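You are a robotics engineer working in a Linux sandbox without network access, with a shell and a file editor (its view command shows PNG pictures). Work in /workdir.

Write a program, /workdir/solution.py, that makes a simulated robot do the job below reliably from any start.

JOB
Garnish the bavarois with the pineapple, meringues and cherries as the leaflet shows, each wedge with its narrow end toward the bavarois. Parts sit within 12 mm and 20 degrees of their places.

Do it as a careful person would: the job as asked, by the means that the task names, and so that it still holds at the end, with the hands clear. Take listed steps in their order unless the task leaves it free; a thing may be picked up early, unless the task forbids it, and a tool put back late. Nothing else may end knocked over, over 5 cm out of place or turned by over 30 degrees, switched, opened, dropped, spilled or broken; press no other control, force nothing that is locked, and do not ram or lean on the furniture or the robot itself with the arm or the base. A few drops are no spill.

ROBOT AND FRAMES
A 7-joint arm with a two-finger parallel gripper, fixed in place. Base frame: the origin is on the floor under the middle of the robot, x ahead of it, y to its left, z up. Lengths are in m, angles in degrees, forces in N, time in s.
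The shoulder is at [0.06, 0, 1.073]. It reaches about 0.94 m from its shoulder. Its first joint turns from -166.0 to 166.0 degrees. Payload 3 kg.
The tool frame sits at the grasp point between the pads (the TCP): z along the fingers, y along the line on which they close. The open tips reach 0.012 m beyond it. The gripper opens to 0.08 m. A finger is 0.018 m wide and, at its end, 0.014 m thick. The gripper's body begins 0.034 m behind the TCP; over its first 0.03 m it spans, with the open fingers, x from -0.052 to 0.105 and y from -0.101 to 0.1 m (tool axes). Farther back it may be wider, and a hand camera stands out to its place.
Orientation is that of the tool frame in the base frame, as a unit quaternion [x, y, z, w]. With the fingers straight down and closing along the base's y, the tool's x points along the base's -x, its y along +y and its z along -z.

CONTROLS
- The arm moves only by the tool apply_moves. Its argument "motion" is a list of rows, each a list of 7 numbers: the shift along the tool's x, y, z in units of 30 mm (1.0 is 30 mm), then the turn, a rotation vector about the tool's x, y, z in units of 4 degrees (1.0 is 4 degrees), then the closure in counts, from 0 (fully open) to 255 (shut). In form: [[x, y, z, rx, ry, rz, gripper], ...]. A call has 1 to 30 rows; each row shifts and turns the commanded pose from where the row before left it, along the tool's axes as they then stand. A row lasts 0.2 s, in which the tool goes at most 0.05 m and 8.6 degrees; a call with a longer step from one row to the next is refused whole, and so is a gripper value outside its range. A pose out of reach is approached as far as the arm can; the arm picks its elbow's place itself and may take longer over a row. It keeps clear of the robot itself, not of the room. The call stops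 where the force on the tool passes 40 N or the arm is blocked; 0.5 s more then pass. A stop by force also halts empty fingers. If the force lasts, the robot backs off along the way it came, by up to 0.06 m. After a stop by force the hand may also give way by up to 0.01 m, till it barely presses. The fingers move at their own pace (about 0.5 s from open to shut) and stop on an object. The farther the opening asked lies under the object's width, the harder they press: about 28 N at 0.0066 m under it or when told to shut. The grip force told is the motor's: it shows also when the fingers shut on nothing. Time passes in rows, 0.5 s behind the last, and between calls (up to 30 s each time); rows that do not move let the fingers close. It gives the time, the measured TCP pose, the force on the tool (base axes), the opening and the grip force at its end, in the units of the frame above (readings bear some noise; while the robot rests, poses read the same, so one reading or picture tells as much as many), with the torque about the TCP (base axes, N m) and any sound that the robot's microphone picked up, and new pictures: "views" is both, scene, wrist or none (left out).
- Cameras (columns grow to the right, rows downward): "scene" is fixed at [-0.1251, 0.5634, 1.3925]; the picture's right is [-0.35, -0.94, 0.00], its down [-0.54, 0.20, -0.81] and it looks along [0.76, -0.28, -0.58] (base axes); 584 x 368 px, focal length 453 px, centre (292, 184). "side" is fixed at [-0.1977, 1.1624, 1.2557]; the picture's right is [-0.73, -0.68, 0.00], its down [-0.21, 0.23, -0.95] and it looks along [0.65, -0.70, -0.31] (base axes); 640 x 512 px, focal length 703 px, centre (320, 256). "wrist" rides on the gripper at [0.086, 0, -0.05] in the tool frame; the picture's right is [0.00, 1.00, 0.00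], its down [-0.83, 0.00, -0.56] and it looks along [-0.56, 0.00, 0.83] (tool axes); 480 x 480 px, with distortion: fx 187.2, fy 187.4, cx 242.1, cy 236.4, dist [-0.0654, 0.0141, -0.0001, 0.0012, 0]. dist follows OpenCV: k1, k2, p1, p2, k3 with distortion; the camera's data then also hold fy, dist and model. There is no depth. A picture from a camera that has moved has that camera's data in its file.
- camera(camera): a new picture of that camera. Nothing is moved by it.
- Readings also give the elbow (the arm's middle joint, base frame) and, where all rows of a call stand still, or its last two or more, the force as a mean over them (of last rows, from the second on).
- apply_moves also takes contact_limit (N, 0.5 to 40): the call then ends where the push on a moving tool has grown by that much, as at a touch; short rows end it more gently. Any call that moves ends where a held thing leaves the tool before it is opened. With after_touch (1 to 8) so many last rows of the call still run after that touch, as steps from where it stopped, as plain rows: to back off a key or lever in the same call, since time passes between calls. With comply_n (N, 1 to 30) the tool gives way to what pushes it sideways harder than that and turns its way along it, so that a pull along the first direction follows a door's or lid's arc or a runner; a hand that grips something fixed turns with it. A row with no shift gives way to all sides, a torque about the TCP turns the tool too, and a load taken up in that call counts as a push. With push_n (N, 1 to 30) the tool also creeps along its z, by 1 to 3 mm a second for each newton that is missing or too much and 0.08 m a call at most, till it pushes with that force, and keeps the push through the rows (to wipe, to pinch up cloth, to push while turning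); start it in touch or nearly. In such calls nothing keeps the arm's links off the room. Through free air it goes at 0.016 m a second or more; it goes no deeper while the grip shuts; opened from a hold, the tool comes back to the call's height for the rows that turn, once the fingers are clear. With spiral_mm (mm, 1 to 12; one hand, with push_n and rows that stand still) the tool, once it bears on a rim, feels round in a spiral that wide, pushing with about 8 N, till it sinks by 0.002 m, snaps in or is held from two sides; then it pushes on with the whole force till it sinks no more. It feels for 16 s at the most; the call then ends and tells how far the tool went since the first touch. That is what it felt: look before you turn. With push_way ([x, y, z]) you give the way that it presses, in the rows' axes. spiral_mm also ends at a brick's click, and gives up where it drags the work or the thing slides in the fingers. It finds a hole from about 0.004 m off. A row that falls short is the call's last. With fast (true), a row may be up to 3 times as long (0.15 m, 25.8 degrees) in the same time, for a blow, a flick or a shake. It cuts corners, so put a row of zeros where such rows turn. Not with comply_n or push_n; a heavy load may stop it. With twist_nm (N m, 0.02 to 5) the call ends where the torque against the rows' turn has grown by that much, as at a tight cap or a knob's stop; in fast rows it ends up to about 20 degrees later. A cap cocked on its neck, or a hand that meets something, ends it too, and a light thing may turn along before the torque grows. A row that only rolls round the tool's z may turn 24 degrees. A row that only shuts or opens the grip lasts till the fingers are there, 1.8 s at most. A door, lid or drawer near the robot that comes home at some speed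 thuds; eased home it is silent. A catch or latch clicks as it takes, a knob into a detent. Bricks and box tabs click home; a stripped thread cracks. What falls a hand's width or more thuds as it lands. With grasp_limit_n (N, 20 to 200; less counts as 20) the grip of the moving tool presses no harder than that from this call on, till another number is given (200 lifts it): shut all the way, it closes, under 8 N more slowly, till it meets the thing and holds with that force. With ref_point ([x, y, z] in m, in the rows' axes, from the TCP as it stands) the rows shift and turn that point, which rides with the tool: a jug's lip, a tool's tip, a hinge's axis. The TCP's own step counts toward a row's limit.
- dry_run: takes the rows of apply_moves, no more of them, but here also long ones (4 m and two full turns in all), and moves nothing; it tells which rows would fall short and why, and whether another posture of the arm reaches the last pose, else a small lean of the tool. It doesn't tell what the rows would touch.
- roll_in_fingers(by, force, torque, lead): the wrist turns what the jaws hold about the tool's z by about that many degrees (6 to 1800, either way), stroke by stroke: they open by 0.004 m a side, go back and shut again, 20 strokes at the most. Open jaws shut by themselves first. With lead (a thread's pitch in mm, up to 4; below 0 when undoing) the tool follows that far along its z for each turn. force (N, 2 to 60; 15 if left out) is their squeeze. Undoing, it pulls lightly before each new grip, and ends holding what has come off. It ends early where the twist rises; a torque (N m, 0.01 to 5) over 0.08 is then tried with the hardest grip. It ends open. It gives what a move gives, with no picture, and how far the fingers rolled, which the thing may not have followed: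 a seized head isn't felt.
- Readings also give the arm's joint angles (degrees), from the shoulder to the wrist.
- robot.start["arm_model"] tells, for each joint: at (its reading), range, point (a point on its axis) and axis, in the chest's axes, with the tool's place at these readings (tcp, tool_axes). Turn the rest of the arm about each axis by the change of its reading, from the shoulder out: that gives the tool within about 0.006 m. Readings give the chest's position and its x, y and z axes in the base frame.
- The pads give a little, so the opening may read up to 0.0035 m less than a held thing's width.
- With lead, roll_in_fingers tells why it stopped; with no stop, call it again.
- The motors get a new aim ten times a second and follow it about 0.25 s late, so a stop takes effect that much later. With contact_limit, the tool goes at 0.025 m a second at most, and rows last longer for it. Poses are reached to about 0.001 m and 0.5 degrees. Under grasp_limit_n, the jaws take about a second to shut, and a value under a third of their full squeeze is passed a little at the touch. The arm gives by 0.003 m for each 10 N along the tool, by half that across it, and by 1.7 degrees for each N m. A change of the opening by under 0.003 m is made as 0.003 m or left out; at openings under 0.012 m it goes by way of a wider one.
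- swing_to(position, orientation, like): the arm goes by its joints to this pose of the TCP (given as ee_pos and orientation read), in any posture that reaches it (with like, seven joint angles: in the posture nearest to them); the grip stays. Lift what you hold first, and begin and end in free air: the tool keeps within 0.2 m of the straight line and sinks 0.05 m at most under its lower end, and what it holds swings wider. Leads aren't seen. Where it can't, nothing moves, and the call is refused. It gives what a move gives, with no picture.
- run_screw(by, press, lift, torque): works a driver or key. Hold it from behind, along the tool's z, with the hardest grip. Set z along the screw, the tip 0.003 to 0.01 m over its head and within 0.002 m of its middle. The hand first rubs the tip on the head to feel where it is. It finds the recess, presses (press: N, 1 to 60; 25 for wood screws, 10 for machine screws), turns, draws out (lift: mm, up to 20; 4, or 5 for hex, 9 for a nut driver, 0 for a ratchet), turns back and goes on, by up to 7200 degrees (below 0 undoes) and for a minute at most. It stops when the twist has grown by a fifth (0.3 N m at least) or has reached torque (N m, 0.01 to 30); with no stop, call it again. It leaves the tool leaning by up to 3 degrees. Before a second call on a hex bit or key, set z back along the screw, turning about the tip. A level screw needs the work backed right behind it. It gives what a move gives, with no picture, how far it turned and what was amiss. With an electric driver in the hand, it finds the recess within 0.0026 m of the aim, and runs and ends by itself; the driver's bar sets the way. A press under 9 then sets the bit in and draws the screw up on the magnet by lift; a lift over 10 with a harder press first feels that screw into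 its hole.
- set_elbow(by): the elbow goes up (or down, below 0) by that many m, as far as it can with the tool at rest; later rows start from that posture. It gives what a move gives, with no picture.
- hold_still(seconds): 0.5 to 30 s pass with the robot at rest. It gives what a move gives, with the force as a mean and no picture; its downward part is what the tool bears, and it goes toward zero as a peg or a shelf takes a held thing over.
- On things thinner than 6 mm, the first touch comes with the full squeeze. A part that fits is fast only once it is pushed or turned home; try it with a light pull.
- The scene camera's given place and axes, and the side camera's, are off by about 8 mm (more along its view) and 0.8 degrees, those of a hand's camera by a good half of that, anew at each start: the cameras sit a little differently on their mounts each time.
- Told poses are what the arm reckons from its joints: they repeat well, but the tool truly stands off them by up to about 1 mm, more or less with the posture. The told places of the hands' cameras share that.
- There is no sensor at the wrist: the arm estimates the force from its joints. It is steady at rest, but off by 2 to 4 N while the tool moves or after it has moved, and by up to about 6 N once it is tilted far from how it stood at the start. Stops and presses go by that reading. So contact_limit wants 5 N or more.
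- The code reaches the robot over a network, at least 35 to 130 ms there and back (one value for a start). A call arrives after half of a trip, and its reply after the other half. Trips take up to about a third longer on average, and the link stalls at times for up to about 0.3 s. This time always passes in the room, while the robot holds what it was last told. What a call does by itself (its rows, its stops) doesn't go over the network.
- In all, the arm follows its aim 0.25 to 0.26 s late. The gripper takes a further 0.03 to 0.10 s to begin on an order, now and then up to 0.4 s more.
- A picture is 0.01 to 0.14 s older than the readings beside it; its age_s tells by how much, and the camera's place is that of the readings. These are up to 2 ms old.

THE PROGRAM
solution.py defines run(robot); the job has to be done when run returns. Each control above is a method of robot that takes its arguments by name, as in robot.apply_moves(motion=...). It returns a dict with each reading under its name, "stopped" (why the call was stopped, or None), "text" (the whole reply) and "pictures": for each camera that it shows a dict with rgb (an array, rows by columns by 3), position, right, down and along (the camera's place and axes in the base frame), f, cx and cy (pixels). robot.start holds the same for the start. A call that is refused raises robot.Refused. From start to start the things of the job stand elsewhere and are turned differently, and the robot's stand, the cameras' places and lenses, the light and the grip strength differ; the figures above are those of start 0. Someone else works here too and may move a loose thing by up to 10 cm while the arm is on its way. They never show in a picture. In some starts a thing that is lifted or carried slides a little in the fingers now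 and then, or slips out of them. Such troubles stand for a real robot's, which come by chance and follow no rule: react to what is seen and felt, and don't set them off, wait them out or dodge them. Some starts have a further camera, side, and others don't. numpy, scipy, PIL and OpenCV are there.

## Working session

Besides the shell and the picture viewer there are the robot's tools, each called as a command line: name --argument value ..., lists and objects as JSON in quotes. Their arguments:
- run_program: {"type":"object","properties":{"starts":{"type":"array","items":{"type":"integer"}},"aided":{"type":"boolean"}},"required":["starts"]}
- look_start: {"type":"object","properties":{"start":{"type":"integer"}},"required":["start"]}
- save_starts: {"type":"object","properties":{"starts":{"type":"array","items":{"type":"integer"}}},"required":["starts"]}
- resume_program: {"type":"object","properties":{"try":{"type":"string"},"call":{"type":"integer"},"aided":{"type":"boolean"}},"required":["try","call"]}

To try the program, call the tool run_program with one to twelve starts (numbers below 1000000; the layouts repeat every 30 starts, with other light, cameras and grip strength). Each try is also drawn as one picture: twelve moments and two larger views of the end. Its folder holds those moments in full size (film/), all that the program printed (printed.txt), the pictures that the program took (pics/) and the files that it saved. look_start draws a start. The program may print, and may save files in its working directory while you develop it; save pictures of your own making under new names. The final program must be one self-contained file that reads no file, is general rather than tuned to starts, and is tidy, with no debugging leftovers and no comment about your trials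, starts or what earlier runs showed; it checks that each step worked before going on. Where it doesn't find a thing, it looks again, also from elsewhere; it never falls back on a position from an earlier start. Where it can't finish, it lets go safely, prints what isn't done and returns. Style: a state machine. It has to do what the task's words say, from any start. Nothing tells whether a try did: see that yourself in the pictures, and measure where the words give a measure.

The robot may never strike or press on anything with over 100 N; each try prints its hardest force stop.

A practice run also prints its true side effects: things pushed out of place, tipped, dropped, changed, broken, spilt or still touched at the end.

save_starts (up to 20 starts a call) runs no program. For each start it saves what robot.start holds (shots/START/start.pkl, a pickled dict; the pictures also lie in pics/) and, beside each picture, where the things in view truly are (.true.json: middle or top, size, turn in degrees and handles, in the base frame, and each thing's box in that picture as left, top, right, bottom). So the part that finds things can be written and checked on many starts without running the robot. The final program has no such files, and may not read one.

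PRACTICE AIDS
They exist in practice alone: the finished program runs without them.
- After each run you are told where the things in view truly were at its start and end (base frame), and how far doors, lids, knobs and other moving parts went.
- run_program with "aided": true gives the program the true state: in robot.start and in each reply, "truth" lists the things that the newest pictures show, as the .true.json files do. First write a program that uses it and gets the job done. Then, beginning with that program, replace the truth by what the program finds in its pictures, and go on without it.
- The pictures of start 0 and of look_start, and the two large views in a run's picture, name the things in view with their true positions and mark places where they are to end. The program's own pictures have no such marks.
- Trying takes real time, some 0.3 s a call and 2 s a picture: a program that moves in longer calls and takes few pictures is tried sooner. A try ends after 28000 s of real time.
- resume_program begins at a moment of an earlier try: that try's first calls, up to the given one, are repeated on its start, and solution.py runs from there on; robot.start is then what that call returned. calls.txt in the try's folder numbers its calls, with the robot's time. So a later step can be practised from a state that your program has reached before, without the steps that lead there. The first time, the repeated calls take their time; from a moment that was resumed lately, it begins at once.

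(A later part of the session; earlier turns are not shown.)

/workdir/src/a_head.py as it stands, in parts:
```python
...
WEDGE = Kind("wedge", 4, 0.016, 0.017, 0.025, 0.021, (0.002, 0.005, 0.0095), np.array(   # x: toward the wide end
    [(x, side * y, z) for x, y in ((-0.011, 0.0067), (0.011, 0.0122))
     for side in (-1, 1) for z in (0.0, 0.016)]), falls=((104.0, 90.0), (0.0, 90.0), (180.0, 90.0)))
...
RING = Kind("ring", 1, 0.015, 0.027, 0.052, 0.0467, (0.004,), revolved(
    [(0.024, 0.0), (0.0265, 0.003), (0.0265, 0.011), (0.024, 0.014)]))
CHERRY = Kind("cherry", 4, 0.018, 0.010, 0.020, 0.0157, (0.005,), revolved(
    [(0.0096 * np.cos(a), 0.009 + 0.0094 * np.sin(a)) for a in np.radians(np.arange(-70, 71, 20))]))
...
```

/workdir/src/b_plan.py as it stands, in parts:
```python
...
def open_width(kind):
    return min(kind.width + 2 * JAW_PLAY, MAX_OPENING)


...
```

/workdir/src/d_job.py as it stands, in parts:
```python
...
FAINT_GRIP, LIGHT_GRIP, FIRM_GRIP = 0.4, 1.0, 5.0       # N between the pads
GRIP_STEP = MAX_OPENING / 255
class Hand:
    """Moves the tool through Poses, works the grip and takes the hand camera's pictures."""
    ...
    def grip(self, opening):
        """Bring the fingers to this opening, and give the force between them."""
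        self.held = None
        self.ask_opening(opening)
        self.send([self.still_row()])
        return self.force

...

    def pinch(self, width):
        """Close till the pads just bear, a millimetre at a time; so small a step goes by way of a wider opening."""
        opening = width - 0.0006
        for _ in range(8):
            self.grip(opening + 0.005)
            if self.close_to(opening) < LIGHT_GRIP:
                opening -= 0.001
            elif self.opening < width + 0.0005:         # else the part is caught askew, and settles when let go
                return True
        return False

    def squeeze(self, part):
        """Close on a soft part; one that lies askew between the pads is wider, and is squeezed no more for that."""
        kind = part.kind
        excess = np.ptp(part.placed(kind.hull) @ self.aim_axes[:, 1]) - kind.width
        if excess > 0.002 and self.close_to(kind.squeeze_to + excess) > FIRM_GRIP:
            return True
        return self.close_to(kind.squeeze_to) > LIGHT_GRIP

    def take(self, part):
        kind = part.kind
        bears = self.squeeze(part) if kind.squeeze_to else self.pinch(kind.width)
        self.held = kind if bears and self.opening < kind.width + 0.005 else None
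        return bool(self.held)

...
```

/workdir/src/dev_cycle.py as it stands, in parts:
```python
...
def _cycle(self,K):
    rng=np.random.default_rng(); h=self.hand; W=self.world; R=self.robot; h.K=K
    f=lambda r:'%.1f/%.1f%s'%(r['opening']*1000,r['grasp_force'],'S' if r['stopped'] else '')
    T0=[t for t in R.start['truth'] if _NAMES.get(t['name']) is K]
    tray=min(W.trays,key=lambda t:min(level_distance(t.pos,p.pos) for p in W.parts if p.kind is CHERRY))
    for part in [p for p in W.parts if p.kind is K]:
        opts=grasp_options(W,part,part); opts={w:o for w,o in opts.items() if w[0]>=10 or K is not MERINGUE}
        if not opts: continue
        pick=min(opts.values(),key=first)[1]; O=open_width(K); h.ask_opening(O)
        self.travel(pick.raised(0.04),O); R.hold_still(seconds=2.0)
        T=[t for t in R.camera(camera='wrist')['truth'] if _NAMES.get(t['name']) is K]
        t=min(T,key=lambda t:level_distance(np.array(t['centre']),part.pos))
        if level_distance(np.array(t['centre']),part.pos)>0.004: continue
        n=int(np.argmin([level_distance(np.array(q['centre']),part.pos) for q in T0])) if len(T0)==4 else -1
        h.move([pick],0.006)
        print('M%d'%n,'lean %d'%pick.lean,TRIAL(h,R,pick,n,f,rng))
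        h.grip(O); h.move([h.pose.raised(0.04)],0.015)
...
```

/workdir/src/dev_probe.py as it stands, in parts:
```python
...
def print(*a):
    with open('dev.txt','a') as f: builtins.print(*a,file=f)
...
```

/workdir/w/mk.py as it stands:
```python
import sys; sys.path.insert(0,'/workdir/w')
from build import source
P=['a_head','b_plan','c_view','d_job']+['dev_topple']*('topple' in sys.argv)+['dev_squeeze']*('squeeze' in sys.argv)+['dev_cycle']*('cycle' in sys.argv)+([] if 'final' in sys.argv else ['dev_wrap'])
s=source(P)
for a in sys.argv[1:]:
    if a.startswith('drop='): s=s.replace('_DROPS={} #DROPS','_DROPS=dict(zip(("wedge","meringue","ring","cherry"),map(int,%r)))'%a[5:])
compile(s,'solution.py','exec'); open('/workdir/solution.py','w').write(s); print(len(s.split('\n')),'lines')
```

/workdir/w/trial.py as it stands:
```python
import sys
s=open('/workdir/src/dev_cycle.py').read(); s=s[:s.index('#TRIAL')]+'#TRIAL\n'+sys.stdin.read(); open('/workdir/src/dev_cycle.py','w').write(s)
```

run_program --starts '[5,27,29,51605,22,84900]' --aided true

```text
start 5: the program ran to its end; ended at 445 s after 376 calls; force stops 0; side effects: garnish meringue1 broken; picture: runs/052_start5/film.png
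truly, at the start (base frame, m): pineapple ring middle [0.034, 0.576, 0.751], turned 6.0 degrees; pineapple wedge middle [0.096, 0.432, 0.752], turned 26.0 degrees; meringue middle [0.611, 0.621, 0.757], turned 2.0 degrees; cocktail cherry middle [0.615, 0.502, 0.753], turned 2.0 degrees; pineapple wedge middle [0.006, 0.422, 0.752], turned 106.0 degrees; meringue middle [0.521, 0.617, 0.757], turned 2.0 degrees; cocktail cherry middle [0.525, 0.499, 0.753], turned 2.0 degrees; pineapple wedge middle [0.088, 0.503, 0.752], turned -149.0 degrees; meringue middle [0.613, 0.559, 0.757], turned 2.0 degrees; cocktail cherry middle [0.617, 0.449, 0.753], turned 2.0 degrees; pineapple wedge middle [-0.002, 0.493, 0.752], turned -54.0 degrees; meringue middle [0.523, 0.555, 0.757], turned 2.0 degrees; cocktail cherry middle [0.527, 0.446, 0.753], turned 2.0 degrees; bavarois middle [0.315, 0.518, 0.779], turned 0.0 degrees; baking tray middle [0.043, 0.501, 0.746], turned 6.0 degrees
truly, at the end (base frame, m): pineapple ring middle [0.034, 0.576, 0.751], turned 6.0 degrees; pineapple wedge middle [0.096, 0.432, 0.752], turned 26.0 degrees; meringue middle [0.61, 0.622, 0.757], turned 3.0 degrees; cocktail cherry middle [0.615, 0.502, 0.753], turned 2.0 degrees; pineapple wedge middle [0.006, 0.422, 0.752], turned 106.0 degrees; meringue middle [0.521, 0.617, 0.757], turned 2.0 degrees; cocktail cherry middle [0.525, 0.499, 0.753], turned 2.0 degrees; pineapple wedge middle [0.088, 0.503, 0.752], turned -149.0 degrees; meringue middle [0.613, 0.559, 0.757], turned 2.0 degrees; cocktail cherry middle [0.617, 0.449, 0.753], turned 2.0 degrees; pineapple wedge middle [-0.002, 0.493, 0.752], turned -54.0 degrees; meringue middle [0.523, 0.555, 0.757], turned 3.0 degrees;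 cocktail cherry middle [0.527, 0.446, 0.753], turned 2.0 degrees; bavarois middle [0.315, 0.518, 0.779], turned 0.0 degrees; baking tray middle [0.569, 0.534, 0.746], turned 2.0 degrees; baking tray middle [0.043, 0.501, 0.746], turned 6.0 degrees
truly, parts that move: white pizza box right back ear turns from 90 (shut) to 0 (open) degrees: 0 at the start, 0 to 0 on the way, 0 at the end
M0 lean 30 N25 closings 53 o 26.2..26.9..26.9 f 1.0..2.1..5.0 []
M2 lean 12 N25 closings 64 o 26.2..26.2..26.6 f 1.0..2.1..2.9 []
M3 lean 12 N25 closings 42 o 27.3..27.3..27.6 f 1.0..2.1..3.0 []
M1 lean 12 N1 closings 6 o 22.7..22.7..22.7 f 2.1..2.1..2.1 ['k0 31.5>26.67 1.0s 26.9/0.3S']

start 27: the program ran to its end; ended at 306 s after 273 calls; force stops 0; side effects: none; picture: runs/052_start27/film.png
truly, at the start (base frame, m): pineapple ring middle [0.005, 0.638, 0.751], turned 15.0 degrees; pineapple wedge middle [0.088, 0.505, 0.752], turned 35.0 degrees; meringue middle [0.621, 0.642, 0.757], turned 1.0 degrees; cocktail cherry middle [0.623, 0.523, 0.753], turned 1.0 degrees; pineapple wedge middle [0.001, 0.482, 0.752], turned 115.0 degrees; meringue middle [0.531, 0.64, 0.757], turned 1.0 degrees; cocktail cherry middle [0.533, 0.521, 0.753], turned 1.0 degrees; pineapple wedge middle [0.069, 0.574, 0.752], turned -140.0 degrees; meringue middle [0.622, 0.58, 0.757], turned 1.0 degrees; cocktail cherry middle [0.623, 0.47, 0.753], turned 1.0 degrees; pineapple wedge middle [-0.018, 0.551, 0.752], turned -45.0 degrees; meringue middle [0.532, 0.578, 0.757], turned 1.0 degrees; cocktail cherry middle [0.533, 0.468, 0.753], turned 1.0 degrees; baking tray middle [0.025, 0.566, 0.746], turned 15.0 degrees; bavarois middle [0.315, 0.568, 0.779], turned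 0.0 degrees
truly, at the end (base frame, m): pineapple ring middle [0.005, 0.638, 0.751], turned 15.0 degrees; pineapple wedge middle [0.088, 0.505, 0.752], turned 35.0 degrees; meringue middle [0.622, 0.641, 0.757], turned 2.0 degrees; cocktail cherry middle [0.623, 0.523, 0.753], turned 1.0 degrees; pineapple wedge middle [0.001, 0.482, 0.752], turned 115.0 degrees; meringue middle [0.532, 0.64, 0.757], turned 0.0 degrees; cocktail cherry middle [0.533, 0.521, 0.753], turned 1.0 degrees; pineapple wedge middle [0.069, 0.574, 0.752], turned -140.0 degrees; meringue middle [0.623, 0.579, 0.757], turned 2.0 degrees; cocktail cherry middle [0.623, 0.47, 0.753], turned 1.0 degrees; pineapple wedge middle [-0.018, 0.551, 0.752], turned -45.0 degrees; meringue middle [0.59, 0.556, 0.757], turned -6.0 degrees; cocktail cherry middle [0.533, 0.468, 0.753], turned 1.0 degrees; bavarois middle [0.315, 0.568, 0.779], turned 0.0 degrees; leaflet middle [0.21, 0.837, 0.873], turned 2.0 degrees; baking tray middle [0.577, 0.556, 0.746], turned 1.0 degrees
M0 lean 30 N7 closings 14 o 25.8..26.9..27.0 f 1.4..2.5..7.6 ['k6 31.2>26.35 1.0s 25.8/7.6S']
M2 lean 15 N25 closings 63 o 26.2..26.2..26.6 f 1.0..1.9..3.1 []
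M1 lean 12 N25 closings 38 o 27.0..27.4..27.5 f 1.0..2.0..3.5 []

start 29: the program ran to its end; ended at 427 s after 340 calls; force stops 0; side effects: garnish meringue3 broken; picture: runs/052_start29/film.png
truly, at the start (base frame, m): pineapple ring middle [0.417, 0.478, 0.751], turned -35.0 degrees; pineapple wedge middle [0.366, 0.329, 0.752], turned -15.0 degrees; meringue middle [0.887, 0.057, 0.757], turned -40.0 degrees; cocktail cherry middle [0.811, -0.034, 0.753], turned -40.0 degrees; pineapple wedge middle [0.293, 0.382, 0.752], turned 65.0 degrees; meringue middle [0.818, 0.115, 0.757], turned -40.0 degrees; cocktail cherry middle [0.742, 0.024, 0.753], turned -40.0 degrees; pineapple wedge middle [0.408, 0.388, 0.752], turned 170.0 degrees; meringue middle [0.848, 0.01, 0.757], turned -40.0 degrees; cocktail cherry middle [0.777, -0.075, 0.753], turned -40.0 degrees; pineapple wedge middle [0.335, 0.44, 0.752], turned -95.0 degrees; meringue middle [0.778, 0.067, 0.757], turned -40.0 degrees; cocktail cherry middle [0.708, -0.017, 0.753], turned -40.0 degrees; baking tray middle [0.373, 0.417, 0.746], turned -35.0 degrees
truly, at the end (base frame, m): pineapple ring middle [0.417, 0.478, 0.751], turned -35.0 degrees; pineapple wedge middle [0.366, 0.329, 0.752], turned -15.0 degrees; meringue middle [0.887, 0.059, 0.757], turned -38.0 degrees; cocktail cherry middle [0.811, -0.034, 0.753], turned -40.0 degrees; pineapple wedge middle [0.293, 0.382, 0.752], turned 65.0 degrees; meringue middle [0.816, 0.116, 0.757], turned -37.0 degrees; cocktail cherry middle [0.742, 0.024, 0.753], turned -40.0 degrees; pineapple wedge middle [0.408, 0.388, 0.752], turned 170.0 degrees; meringue middle [0.848, 0.011, 0.757], turned -42.0 degrees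; cocktail cherry middle [0.777, -0.075, 0.753], turned -40.0 degrees; pineapple wedge middle [0.335, 0.44, 0.752], turned -95.0 degrees; meringue middle [0.777, 0.069, 0.757], turned -40.0 degrees; cocktail cherry middle [0.708, -0.017, 0.753], turned -40.0 degrees; bavarois middle [0.589, 0.214, 0.779], turned -45.0 degrees; baking tray middle [0.798, 0.021, 0.746], turned -40.0 degrees; baking tray middle [0.373, 0.417, 0.746], turned -35.0 degrees
M0 lean 30 N3 closings 6 o 26.1..26.8..27.1 f 2.0..3.4..7.2 ['k2 31.3>26.35 0.9s 26.1/7.2S']
M2 lean 12 N25 closings 63 o 26.1..26.6..26.8 f 1.0..2.1..4.3 []
M3 lean 12 N13 closings 20 o 25.3..27.4..27.8 f 1.0..2.2..5.2 ['k12 31.6>26.67 1.2s 25.3/5.2S']
M1 lean 12 N25 closings 58 o 26.0..26.6..26.8 f 1.0..1.6..4.7 []

start 51605: the program ran to its end; ended at 330 s after 271 calls; force stops 0; side effects: garnish meringue0 broken; garnish meringue2 broken; picture: runs/052_start51605/film.png
truly, at the start (base frame, m): pineapple ring middle [0.034, 0.576, 0.751], turned 6.0 degrees; pineapple wedge middle [0.096, 0.432, 0.752], turned 26.0 degrees; meringue middle [0.611, 0.621, 0.757], turned 2.0 degrees; cocktail cherry middle [0.615, 0.502, 0.753], turned 2.0 degrees; pineapple wedge middle [0.006, 0.422, 0.752], turned 106.0 degrees; meringue middle [0.521, 0.617, 0.757], turned 2.0 degrees; cocktail cherry middle [0.525, 0.499, 0.753], turned 2.0 degrees; pineapple wedge middle [0.088, 0.503, 0.752], turned -149.0 degrees; meringue middle [0.613, 0.559, 0.757], turned 2.0 degrees; cocktail cherry middle [0.617, 0.449, 0.753], turned 2.0 degrees; pineapple wedge middle [-0.002, 0.493, 0.752], turned -54.0 degrees; meringue middle [0.523, 0.555, 0.757], turned 2.0 degrees; cocktail cherry middle [0.527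, 0.446, 0.753], turned 2.0 degrees; bavarois middle [0.315, 0.518, 0.779], turned 0.0 degrees
truly, at the end (base frame, m): pineapple ring middle [0.034, 0.576, 0.751], turned 6.0 degrees; pineapple wedge middle [0.096, 0.432, 0.752], turned 26.0 degrees; meringue middle [0.611, 0.622, 0.757], turned 7.0 degrees; cocktail cherry middle [0.615, 0.502, 0.753], turned 2.0 degrees; pineapple wedge middle [0.006, 0.422, 0.752], turned 106.0 degrees; meringue middle [0.521, 0.618, 0.757], turned 2.0 degrees; cocktail cherry middle [0.525, 0.499, 0.753], turned 2.0 degrees; pineapple wedge middle [0.088, 0.503, 0.752], turned -149.0 degrees; meringue middle [0.613, 0.559, 0.757], turned 1.0 degrees; cocktail cherry middle [0.617, 0.449, 0.753], turned 2.0 degrees; pineapple wedge middle [-0.002, 0.493, 0.752], turned -54.0 degrees; meringue middle [0.523, 0.555, 0.757], turned 2.0 degrees; cocktail cherry middle [0.527, 0.446, 0.753], turned 2.0 degrees; bavarois middle [0.315, 0.518, 0.779], turned 0.0 degrees; baking tray middle [0.569, 0.534, 0.746], turned 2.0 degrees; baking tray middle [0.043, 0.501, 0.746], turned 6.0 degrees
M2 lean 12 N2 closings 10 o 20.7..23.5..26.3 f 1.7..1.8..1.9 ['k1 30.3>25.41 1.0s 25.2/0.0S']
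M3 lean 12 N25 closings 49 o 27.0..27.0..27.8 f 1.0..4.3..4.9 []
M0 lean 30 N21 closings 43 o 23.7..26.6..27.0 f 1.1..2.2..33.6 ['k20 30.0>25.10 0.8s 23.7/33.6']
M1 lean 12 N5 closings 8 o 26.3..27.4..27.8 f 1.5..2.2..8.9 ['k4 31.4>26.67 1.1s 26.3/8.9S']

start 22: the program ran to its end; ended at 398 s after 366 calls; force stops 0; side effects: none; picture: runs/052_start22/film.png
truly, at the start (base frame, m): pineapple ring middle [0.011, 0.645, 0.751], turned 5.0 degrees; pineapple wedge middle [0.069, 0.499, 0.752], turned 25.0 degrees; meringue middle [0.608, 0.64, 0.757], turned 0.0 degrees; cocktail cherry middle [0.608, 0.521, 0.753], turned 0.0 degrees; pineapple wedge middle [-0.02, 0.491, 0.752], turned 105.0 degrees; meringue middle [0.518, 0.641, 0.757], turned 0.0 degrees; cocktail cherry middle [0.518, 0.522, 0.753], turned 0.0 degrees; pineapple wedge middle [0.063, 0.571, 0.752], turned -150.0 degrees; meringue middle [0.608, 0.578, 0.757], turned 0.0 degrees; cocktail cherry middle [0.607, 0.468, 0.753], turned 0.0 degrees; pineapple wedge middle [-0.027, 0.563, 0.752], turned -55.0 degrees; meringue middle [0.518, 0.579, 0.757], turned 0.0 degrees; cocktail cherry middle [0.517, 0.469, 0.753], turned 0.0 degrees; bavarois middle [0.315, 0.568, 0.779], turned 0.0 degrees; baking tray middle [0.563, 0.556, 0.746], turned 0.0 degrees
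truly, at the end (base frame, m): pineapple ring middle [0.011, 0.645, 0.751], turned 5.0 degrees; pineapple wedge middle [0.069, 0.499, 0.752], turned 25.0 degrees; meringue middle [0.608, 0.64, 0.757], turned 2.0 degrees; cocktail cherry middle [0.608, 0.521, 0.753], turned 0.0 degrees; pineapple wedge middle [-0.02, 0.491, 0.752], turned 105.0 degrees; meringue middle [0.559, 0.611, 0.757], turned -4.0 degrees; cocktail cherry middle [0.518, 0.522, 0.753], turned 0.0 degrees; pineapple wedge middle [0.063, 0.571, 0.752], turned -150.0 degrees; meringue middle [0.609, 0.577, 0.757], turned 1.0 degrees; cocktail cherry middle [0.607, 0.468, 0.753], turned 0.0 degrees; pineapple wedge middle [-0.027, 0.563, 0.752], turned -55.0 degrees; meringue middle [0.518, 0.579, 0.757], turned 0.0 degrees; cocktail cherry middle [0.517, 0.469, 0.753], turned 0.0 degrees; bavarois middle [0.315, 0.568, 0.779], turned 0.0 degrees; baking tray middle [0.563, 0.556, 0.746], turned 0.0 degrees; leaflet middle [0.159, 0.837, 0.873], turned -5.0 degrees
truly, parts that move: white pizza box right back ear turns from 90 (shut) to 0 (open) degrees: 0 at the start, 0 to 0 on the way, 0 at the end
M2 lean 12 N25 closings 72 o 26.2..26.2..26.6 f 1.1..1.7..2.4 []
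M3 lean 12 N25 closings 43 o 27.2..27.5..27.8 f 1.0..1.9..3.7 []
M0 lean 30 N25 closings 46 o 26.9..27.2..27.5 f 1.0..1.6..2.5 []

start 84900: the program ran to its end; ended at 522 s after 517 calls; force stops 0; side effects: none; picture: runs/052_start84900/film.png
truly, at the start (base frame, m): pineapple ring middle [0.448, 0.523, 0.751], turned -28.0 degrees; pineapple wedge middle [0.418, 0.369, 0.752], turned -8.0 degrees; meringue middle [0.921, 0.074, 0.757], turned -35.0 degrees; cocktail cherry middle [0.853, -0.023, 0.753], turned -35.0 degrees; pineapple wedge middle [0.338, 0.411, 0.752], turned 72.0 degrees; meringue middle [0.848, 0.126, 0.757], turned -35.0 degrees; cocktail cherry middle [0.779, 0.028, 0.753], turned -35.0 degrees; pineapple wedge middle [0.451, 0.433, 0.752], turned 177.0 degrees; meringue middle [0.886, 0.023, 0.757], turned -35.0 degrees; cocktail cherry middle [0.823, -0.067, 0.753], turned -35.0 degrees; pineapple wedge middle [0.372, 0.475, 0.752], turned -88.0 degrees; meringue middle [0.812, 0.075, 0.757], turned -35.0 degrees; cocktail cherry middle [0.749, -0.015, 0.753], turned -35.0 degrees
truly, at the end (base frame, m): pineapple ring middle [0.448, 0.523, 0.751], turned -28.0 degrees; pineapple wedge middle [0.418, 0.369, 0.752], turned -8.0 degrees; meringue middle [0.922, 0.073, 0.757], turned -33.0 degrees; cocktail cherry middle [0.853, -0.023, 0.753], turned -35.0 degrees; pineapple wedge middle [0.338, 0.411, 0.752], turned 72.0 degrees; meringue middle [0.847, 0.126, 0.757], turned -34.0 degrees; cocktail cherry middle [0.779, 0.028, 0.753], turned -35.0 degrees; pineapple wedge middle [0.451, 0.433, 0.752], turned 177.0 degrees; meringue middle [0.885, 0.022, 0.757], turned -36.0 degrees; cocktail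 cherry middle [0.823, -0.067, 0.753], turned -35.0 degrees; pineapple wedge middle [0.372, 0.475, 0.752], turned -88.0 degrees; meringue middle [0.81, 0.075, 0.757], turned -37.0 degrees; cocktail cherry middle [0.749, -0.015, 0.753], turned -35.0 degrees; bavarois middle [0.624, 0.25, 0.779], turned -45.0 degrees; baking tray middle [0.413, 0.457, 0.746], turned -28.0 degrees; baking tray middle [0.836, 0.03, 0.746], turned -35.0 degrees
M3 lean 12 N25 closings 49 o 27.2..27.2..27.5 f 1.3..1.8..2.5 []
M2 lean 20 N25 closings 73 o 26.2..26.2..26.6 f 1.1..1.7..2.5 []
M0 lean 30 N25 closings 58 o 26.2..26.9..27.2 f 1.1..1.6..3.4 []
M1 lean 25 N25 closings 54 o 26.2..26.9..27.2 f 1.0..1.6..3.5 []
```

```bash
cd /workdir; python3 - <<'E'
import glob,numpy as np,pickle,collections
T=collections.defaultdict(lambda:[0,0,0])
for s in (5,27,29,51605):
    d='runs/052_start%d'%s; R=[l.split() for l in open(d+'/raw.txt')]
    a=np.array([[float(x) for x in r[3:]]+[int(r[1])] for r in R]); t=a[:,0]-np.round(a[:,0]-a[:,1]); e=t-a[:,1]
    for m in set(a[:,6]):
        idx=np.where(a[:,6]==m)[0]; ev=[k for k in idx if a[k,5] or a[k,4]>11]
        if ev: idx=idx[idx<=ev[0]]
        good=[k for k in idx if k not in ev and a[k,4]>0.8]
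        w=np.median([t[k]+a[k,4]/3.6 for k in good]) if good else np.nan
        for k in idx:
            if np.isfinite(w): x=T[(round(np.floor(e[k]/0.08)*0.08,2),round(np.floor((w-t[k])/0.3)*0.3,1))]; x[0]+=1; x[1]+=k in ev; x[2]+=a[k,2]>4
        if ev: print(s,m,'w %.1f'%w,' | '.join('%.1f>%.2f t%.1f %.1fs %.1f/%.1f'%(a[k,0],a[k,1],t[k],a[k,2],a[k,3],a[k,4]) for k in idx[-5:]))
I=np.round(np.arange(-.6,2,.3),1); print('e\\interf',I)
for e in sorted({k[0] for k in T}): print(e,' '.join('%9s'%('%d/%d%s'%(T[e,i][1],T[e,i][0],'*%d'%T[e,i][2] if T[e,i][2] else '')) for i in I))
E
```

```text
5 1.0 w 27.5 32.2>27.29 t27.2 0.8s 27.6/0.9 | 31.5>26.67 t26.5 1.0s 26.9/0.3
27 0.0 w 27.2 31.4>26.67 t26.4 0.9s 26.9/2.5 | 32.8>27.92 t27.8 0.8s 27.8/0.1 | 31.8>26.98 t26.8 0.8s 27.0/1.6 | 32.2>27.29 t27.2 0.9s 27.2/0.9 | 31.2>26.35 t26.2 1.0s 25.8/7.6
29 0.0 w 27.1 31.0>26.35 t26.0 0.9s 26.8/3.4 | 32.9>28.24 t27.9 0.8s 27.8/0.1 | 31.8>26.98 t26.8 0.9s 27.1/2.0 | 32.3>27.61 t27.3 0.8s 27.4/0.6 | 31.3>26.35 t26.3 0.9s 26.1/7.2
29 3.0 w 27.6 32.4>27.61 t27.4 0.8s 27.6/1.4 | 32.7>27.92 t27.7 1.0s 27.8/0.8 | 31.8>26.98 t26.8 1.0s 27.4/2.5 | 32.4>27.61 t27.4 0.8s 27.8/0.9 | 31.6>26.67 t26.6 1.2s 25.3/5.2
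51605 0.0 w 26.9 32.6>27.92 t27.6 1.0s 27.8/0.1 | 31.4>26.67 t26.4 1.0s 27.0/1.3 | 31.8>27.92 t27.8 1.3s 27.8/0.1 | 31.8>26.98 t26.8 1.0s 27.0/0.5 | 30.0>25.10 t25.0 0.8s 23.7/33.6
51605 1.0 w 27.6 32.2>27.29 t27.2 5.6s 27.8/1.5 | 32.6>27.92 t27.6 1.0s 27.8/0.5 | 31.8>26.98 t26.8 0.8s 27.4/3.0 | 32.2>27.29 t27.2 5.6s 27.8/0.7 | 31.4>26.67 t26.4 1.1s 26.3/8.9
51605 2.0 w 26.6 31.8>27.92 t27.8 0.8s 28.1/0.0 | 31.1>26.35 t26.1 1.0s 26.3/1.7 | 32.6>27.92 t27.6 1.0s 28.5/0.0 | 31.4>26.67 t26.4 0.8s 26.6/0.3 | 30.3>25.41 t25.3 1.0s 25.2/0.0
e\interf [-0.6 -0.3  0.   0.3  0.6  0.9  1.2  1.5  1.8]
-0.4       0/1       0/3       0/2       0/2      0/26       0/3       0/0       0/0       0/0
-0.32       0/0      0/11      0/17     0/8*1      0/23      0/10      1/25       0/0       0/3
-0.24       0/4      0/24      0/32       0/8      0/30       1/3       0/0       0/3       0/0
-0.16      0/26      0/15    0/51*7    0/16*3      0/15       1/2       1/1       0/1       1/1
-0.08       0/0     0/7*2    0/12*6     0/1*1       1/1       1/1       0/0       0/0       0/0
```

```bash
cd /workdir && python3 - <<'E'
import sys; sys.path.insert(0,'/workdir/w'); from ed import *
s=open(D).read()
a=s.index('    def pinch(self, width):'); b=s.index('    def squeeze(self, part):')
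s=s[:a]+'''    def nip(self):
        """Close by the least step, 3 mm. Less is asked for, so that the fingers don't go on after it."""
        return self.grip(self.opening - 0.0022)

    def pinch(self, width):
        """Close till the pads just bear, a millimetre at a time; so small a step goes by way of a wider opening."""
        opening = width - 0.0006
        for _ in range(8):
            self.grip(opening + 0.006)
            if self.nip() < LIGHT_GRIP and self.nip() < LIGHT_GRIP:
                opening -= 0.001
            elif self.opening < width + 0.0005:         # else the part is caught askew, and settles when let go
                return True
        return False

'''+s[b:]
open(D,'w').write(s)
E
python3 w/trial.py <<'E'
def TRIAL(h,R,pick,n,f,rng):
    K=h.K; rec=[]; res=[]; odd=[]
    def nip():
        o0=h.opening; c0=h.reading['clock']; F=Hand.nip(h); r=h.reading; ask=(255-h.closure)*GRIP_STEP
        with open('raw.txt','a') as q: q.write('%s %d %s %.2f %.2f %.2f %.2f %.2f %d\n'%(K.name,n,'pure',1000*o0,1000*ask,r['clock']-c0,1000*r['opening'],F,bool(r['stopped'])))
        rec.append(F)
        if r['stopped'] or F>11 or r['opening']<ask-0.0015: odd.append('k%d %.1f>%.2f %.1fs %s'%(len(res),1000*o0,1000*ask,r['clock']-c0,f(r)))
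        return F
    h.nip=nip
    for k in range(25):
        ok=h.pinch(K.width); res.append((1000*h.opening,h.force,ok))
        if odd or not ok: break
    a=np.array(res); q=lambda c:'%.1f..%.1f..%.1f'%tuple(np.percentile(a[:,c],[0,50,100]))
    return 'N%d closings %d o %s f %s %s'%(len(a),len(rec),q(0),q(1),odd)
E
python3 w/mk.py cycle
```

```text
1565 lines
```

run_program --starts '[5,27,29,51605]' --aided true

```text
start 5: the program ran to its end; ended at 663 s after 571 calls; force stops 0; side effects: none; picture: runs/053_start5/film.png
truly, at the start (base frame, m): pineapple ring middle [0.034, 0.576, 0.751], turned 6.0 degrees; pineapple wedge middle [0.096, 0.432, 0.752], turned 26.0 degrees; meringue middle [0.611, 0.621, 0.757], turned 2.0 degrees; cocktail cherry middle [0.615, 0.502, 0.753], turned 2.0 degrees; pineapple wedge middle [0.006, 0.422, 0.752], turned 106.0 degrees; meringue middle [0.521, 0.617, 0.757], turned 2.0 degrees; cocktail cherry middle [0.525, 0.499, 0.753], turned 2.0 degrees; pineapple wedge middle [0.088, 0.503, 0.752], turned -149.0 degrees; meringue middle [0.613, 0.559, 0.757], turned 2.0 degrees; cocktail cherry middle [0.617, 0.449, 0.753], turned 2.0 degrees; pineapple wedge middle [-0.002, 0.493, 0.752], turned -54.0 degrees; meringue middle [0.523, 0.555, 0.757], turned 2.0 degrees; cocktail cherry middle [0.527, 0.446, 0.753], turned 2.0 degrees; bavarois middle [0.315, 0.518, 0.779], turned 0.0 degrees; baking tray middle [0.043, 0.501, 0.746], turned 6.0 degrees
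truly, at the end (base frame, m): pineapple ring middle [0.034, 0.576, 0.751], turned 6.0 degrees; pineapple wedge middle [0.096, 0.432, 0.752], turned 26.0 degrees; meringue middle [0.611, 0.62, 0.757], turned 3.0 degrees; cocktail cherry middle [0.615, 0.502, 0.753], turned 2.0 degrees; pineapple wedge middle [0.006, 0.422, 0.752], turned 106.0 degrees; meringue middle [0.521, 0.617, 0.757], turned 2.0 degrees; cocktail cherry middle [0.525, 0.499, 0.753], turned 2.0 degrees; pineapple wedge middle [0.088, 0.503, 0.752], turned -149.0 degrees; meringue middle [0.613, 0.558, 0.757], turned 1.0 degrees; cocktail cherry middle [0.617, 0.449, 0.753], turned 2.0 degrees; pineapple wedge middle [-0.002, 0.493, 0.752], turned -54.0 degrees; meringue middle [0.523, 0.555, 0.757], turned 2.0 degrees; cocktail cherry middle [0.527, 0.446, 0.753], turned 2.0 degrees; bavarois middle [0.315, 0.518, 0.779], turned 0.0 degrees; baking tray middle [0.569, 0.534, 0.746], turned 2.0 degrees; baking tray middle [0.043, 0.501, 0.746], turned 6.0 degrees
truly, parts that move: white pizza box right back ear turns from 90 (shut) to 0 (open) degrees: 0 at the start, 0 to 0 on the way, 0 at the end
M3 lean 12 N25 closings 78 o 26.9..27.3..27.6 f 1.0..2.3..5.1 []
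M2 lean 12 N25 closings 126 o 26.2..26.2..26.6 f 1.0..2.0..2.7 []
M0 lean 30 N17 closings 70 o 26.2..26.9..26.9 f 1.0..1.7..4.1 ['k16 29.0>26.67 1.1s 26.9/1.4S']
M1 lean 12 N25 closings 76 o 27.3..27.3..27.6 f 1.0..2.3..3.0 []

start 27: the program ran to its end; ended at 649 s after 580 calls; force stops 0; side effects: none; picture: runs/053_start27/film.png
truly, at the start (base frame, m): pineapple ring middle [0.005, 0.638, 0.751], turned 15.0 degrees; pineapple wedge middle [0.088, 0.505, 0.752], turned 35.0 degrees; meringue middle [0.621, 0.642, 0.757], turned 1.0 degrees; cocktail cherry middle [0.623, 0.523, 0.753], turned 1.0 degrees; pineapple wedge middle [0.001, 0.482, 0.752], turned 115.0 degrees; meringue middle [0.531, 0.64, 0.757], turned 1.0 degrees; cocktail cherry middle [0.533, 0.521, 0.753], turned 1.0 degrees; pineapple wedge middle [0.069, 0.574, 0.752], turned -140.0 degrees; meringue middle [0.622, 0.58, 0.757], turned 1.0 degrees; cocktail cherry middle [0.623, 0.47, 0.753], turned 1.0 degrees; pineapple wedge middle [-0.018, 0.551, 0.752], turned -45.0 degrees; meringue middle [0.532, 0.578, 0.757], turned 1.0 degrees; cocktail cherry middle [0.533, 0.468, 0.753], turned 1.0 degrees; baking tray middle [0.025, 0.566, 0.746], turned 15.0 degrees; bavarois middle [0.315, 0.568, 0.779], turned 0.0 degrees
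truly, at the end (base frame, m): pineapple ring middle [0.005, 0.638, 0.751], turned 15.0 degrees; pineapple wedge middle [0.088, 0.505, 0.752], turned 35.0 degrees; meringue middle [0.622, 0.641, 0.757], turned 3.0 degrees; cocktail cherry middle [0.623, 0.523, 0.753], turned 1.0 degrees; pineapple wedge middle [0.001, 0.482, 0.752], turned 115.0 degrees; meringue middle [0.532, 0.64, 0.757], turned 0.0 degrees; cocktail cherry middle [0.533, 0.521, 0.753], turned 1.0 degrees; pineapple wedge middle [0.069, 0.574, 0.752], turned -140.0 degrees; meringue middle [0.623, 0.578, 0.757], turned 2.0 degrees; cocktail cherry middle [0.623, 0.47, 0.753], turned 1.0 degrees; pineapple wedge middle [-0.018, 0.551, 0.752], turned -45.0 degrees; meringue middle [0.531, 0.577, 0.757], turned 1.0 degrees; cocktail cherry middle [0.533, 0.468, 0.753], turned 1.0 degrees; bavarois middle [0.315, 0.568, 0.779], turned 0.0 degrees; leaflet middle [0.21, 0.837, 0.873], turned 2.0 degrees; baking tray middle [0.577, 0.556, 0.746], turned 1.0 degrees
M0 lean 30 N25 closings 88 o 26.1..26.9..27.4 f 1.0..1.8..5.1 []
M2 lean 15 N25 closings 126 o 26.1..26.2..26.6 f 1.1..2.1..3.7 []
M3 lean 12 N25 closings 66 o 27.0..27.5..27.8 f 1.0..2.0..5.6 []
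M1 lean 12 N25 closings 76 o 27.2..27.4..27.7 f 1.0..1.8..3.2 []

start 29: the program ran to its end; ended at 634 s after 566 calls; force stops 0; side effects: none; picture: runs/053_start29/film.png
truly, at the start (base frame, m): pineapple ring middle [0.417, 0.478, 0.751], turned -35.0 degrees; pineapple wedge middle [0.366, 0.329, 0.752], turned -15.0 degrees; meringue middle [0.887, 0.057, 0.757], turned -40.0 degrees; cocktail cherry middle [0.811, -0.034, 0.753], turned -40.0 degrees; pineapple wedge middle [0.293, 0.382, 0.752], turned 65.0 degrees; meringue middle [0.818, 0.115, 0.757], turned -40.0 degrees; cocktail cherry middle [0.742, 0.024, 0.753], turned -40.0 degrees; pineapple wedge middle [0.408, 0.388, 0.752], turned 170.0 degrees; meringue middle [0.848, 0.01, 0.757], turned -40.0 degrees; cocktail cherry middle [0.777, -0.075, 0.753], turned -40.0 degrees; pineapple wedge middle [0.335, 0.44, 0.752], turned -95.0 degrees; meringue middle [0.778, 0.067, 0.757], turned -40.0 degrees; cocktail cherry middle [0.708, -0.017, 0.753], turned -40.0 degrees; baking tray middle [0.373, 0.417, 0.746], turned -35.0 degrees
truly, at the end (base frame, m): pineapple ring middle [0.417, 0.478, 0.751], turned -35.0 degrees; pineapple wedge middle [0.366, 0.329, 0.752], turned -15.0 degrees; meringue middle [0.887, 0.058, 0.757], turned -37.0 degrees; cocktail cherry middle [0.811, -0.034, 0.753], turned -40.0 degrees; pineapple wedge middle [0.293, 0.382, 0.752], turned 65.0 degrees; meringue middle [0.816, 0.115, 0.757], turned -37.0 degrees; cocktail cherry middle [0.742, 0.024, 0.753], turned -40.0 degrees; pineapple wedge middle [0.408, 0.388, 0.752], turned 170.0 degrees; meringue middle [0.848, 0.01, 0.757], turned -41.0 degrees; cocktail cherry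 middle [0.777, -0.075, 0.753], turned -40.0 degrees; pineapple wedge middle [0.335, 0.44, 0.752], turned -95.0 degrees; meringue middle [0.777, 0.069, 0.757], turned -40.0 degrees; cocktail cherry middle [0.708, -0.017, 0.753], turned -40.0 degrees; bavarois middle [0.589, 0.214, 0.779], turned -45.0 degrees; baking tray middle [0.798, 0.021, 0.746], turned -40.0 degrees; baking tray middle [0.373, 0.417, 0.746], turned -35.0 degrees
M0 lean 30 N25 closings 70 o 27.0..27.3..27.4 f 1.0..1.3..2.8 []
M2 lean 12 N25 closings 124 o 26.0..26.6..26.8 f 1.0..2.1..5.2 []
M3 lean 12 N25 closings 78 o 26.8..27.4..27.8 f 1.0..2.1..4.9 []
M1 lean 12 N25 closings 74 o 27.1..27.4..27.6 f 1.0..1.5..2.9 []

start 51605: the program ran to its end; ended at 694 s after 606 calls; force stops 0; side effects: none; picture: runs/053_start51605/film.png
truly, at the start (base frame, m): pineapple ring middle [0.034, 0.576, 0.751], turned 6.0 degrees; pineapple wedge middle [0.096, 0.432, 0.752], turned 26.0 degrees; meringue middle [0.611, 0.621, 0.757], turned 2.0 degrees; cocktail cherry middle [0.615, 0.502, 0.753], turned 2.0 degrees; pineapple wedge middle [0.006, 0.422, 0.752], turned 106.0 degrees; meringue middle [0.521, 0.617, 0.757], turned 2.0 degrees; cocktail cherry middle [0.525, 0.499, 0.753], turned 2.0 degrees; pineapple wedge middle [0.088, 0.503, 0.752], turned -149.0 degrees; meringue middle [0.613, 0.559, 0.757], turned 2.0 degrees; cocktail cherry middle [0.617, 0.449, 0.753], turned 2.0 degrees; pineapple wedge middle [-0.002, 0.493, 0.752], turned -54.0 degrees; meringue middle [0.523, 0.555, 0.757], turned 2.0 degrees; cocktail cherry middle [0.527, 0.446, 0.753], turned 2.0 degrees; bavarois middle [0.315, 0.518, 0.779], turned 0.0 degrees
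truly, at the end (base frame, m): pineapple ring middle [0.034, 0.576, 0.751], turned 6.0 degrees; pineapple wedge middle [0.096, 0.432, 0.752], turned 26.0 degrees; meringue middle [0.61, 0.622, 0.757], turned 4.0 degrees; cocktail cherry middle [0.615, 0.502, 0.753], turned 2.0 degrees; pineapple wedge middle [0.006, 0.422, 0.752], turned 106.0 degrees; meringue middle [0.52, 0.618, 0.757], turned 1.0 degrees; cocktail cherry middle [0.525, 0.499, 0.753], turned 2.0 degrees; pineapple wedge middle [0.088, 0.503, 0.752], turned -149.0 degrees; meringue middle [0.613, 0.559, 0.757], turned 2.0 degrees; cocktail cherry middle [0.617, 0.449, 0.753], turned 2.0 degrees; pineapple wedge middle [-0.002, 0.493, 0.752], turned -54.0 degrees; meringue middle [0.522, 0.555, 0.757], turned 2.0 degrees; cocktail cherry middle [0.527, 0.446, 0.753], turned 2.0 degrees; bavarois middle [0.315, 0.518, 0.779], turned 0.0 degrees; baking tray middle [0.569, 0.534, 0.746], turned 2.0 degrees; baking tray middle [0.043, 0.501, 0.746], turned 6.0 degrees
M3 lean 12 N25 closings 74 o 27.0..27.4..27.8 f 1.0..2.0..5.0 []
M0 lean 30 N25 closings 90 o 26.6..27.0..27.4 f 1.0..1.7..2.6 []
M2 lean 12 N25 closings 130 o 26.3..26.3..26.6 f 1.1..2.2..3.7 []
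M1 lean 12 N25 closings 76 o 27.4..27.4..27.8 f 1.0..2.3..3.0 []
```

```bash
cd /workdir; python3 - <<'E'
import glob,numpy as np,pickle,collections
for d in sorted(glob.glob('runs/053*')):
    R=[l.split() for l in open(d+'/raw.txt')]
    a=np.array([[float(x) for x in r[3:]]+[int(r[1])] for r in R]); tr=a[:,0]-a[:,3]; free=a[:,4]<0.35
    print(d[9:],len(a),'ask travel',np.percentile(a[:,0]-a[:,1],[0,100]).round(2),'free travel',np.percentile(tr[free],[0,1,50,99,100]).round(1),'contact travel',np.percentile(tr[~free],[0,5,50,100]).round(1),'long',(a[:,2]>4).sum(),'>1.45',((a[:,2]>1.45)&(a[:,2]<4)).sum(),'maxF',a[:,4].max())
    for k in np.where(a[:,5]>0)[0]: print('   ',a[k-5:k+1,:5].tolist())
    print('   long:',' '.join('%.1f>%.2f %.1f/%.1f'%tuple(a[k,[0,1,3,4]]) for k in np.where(a[:,2]>4)[0][:10]))
E
```

```text
start27 356 ask travel [2.05 2.35] free travel [2.8 2.8 3.  3.1 3.1] contact travel [1.8 2.2 2.7 3.1] long 0 >1.45 0 maxF 5.6
   long: 
start29 346 ask travel [2.05 2.35] free travel [2.7 2.8 3.  3.1 3.1] contact travel [1.8 2.2 2.7 3. ] long 0 >1.45 0 maxF 5.2
   long: 
start5 350 ask travel [2.07 2.35] free travel [2.8 2.8 2.9 3.2 3.2] contact travel [1.8 2.1 2.8 3.2] long 0 >1.45 1 maxF 5.1
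    [[32.9, 30.75, 1.3, 29.7, 0.0], [29.7, 27.61, 1.3, 26.9, 1.1], [32.9, 30.75, 1.3, 30.1, 0.1], [30.1, 27.92, 1.2, 27.3, 0.0], [32.2, 30.12, 1.4, 29.0, 0.1], [29.0, 26.67, 1.1, 26.9, 1.4]]
   long: 
start51605 370 ask travel [2.06 2.33] free travel [2.6 2.7 3.  3.4 3.4] contact travel [1.9 2.2 2.6 3. ] long 0 >1.45 1 maxF 5.0
   long: 
```

```bash
cd /workdir && sed -i "s/print('M%d'%n,'lean %d'%pick.lean,TRIAL/h.part=part; print(K.name[0]+'%d'%n,TRIAL/" src/dev_cycle.py && python3 w/trial.py <<'E'
KINDS=[WEDGE,CHERRY,RING]
def TRIAL(h,R,pick,n,f,rng):
    o=[]
    for k in range(6):
        h.grip(open_width(h.K)); h.take(h.part); o.append(f(h.reading))
    return ' '.join(o)
E
python3 w/mk.py cycle; grep -n "squeeze_to" src/a_head.py
```

```text
1557 lines
88:    squeeze_to: float   # the opening that holds it gently; None for a brittle part, which is felt for
```

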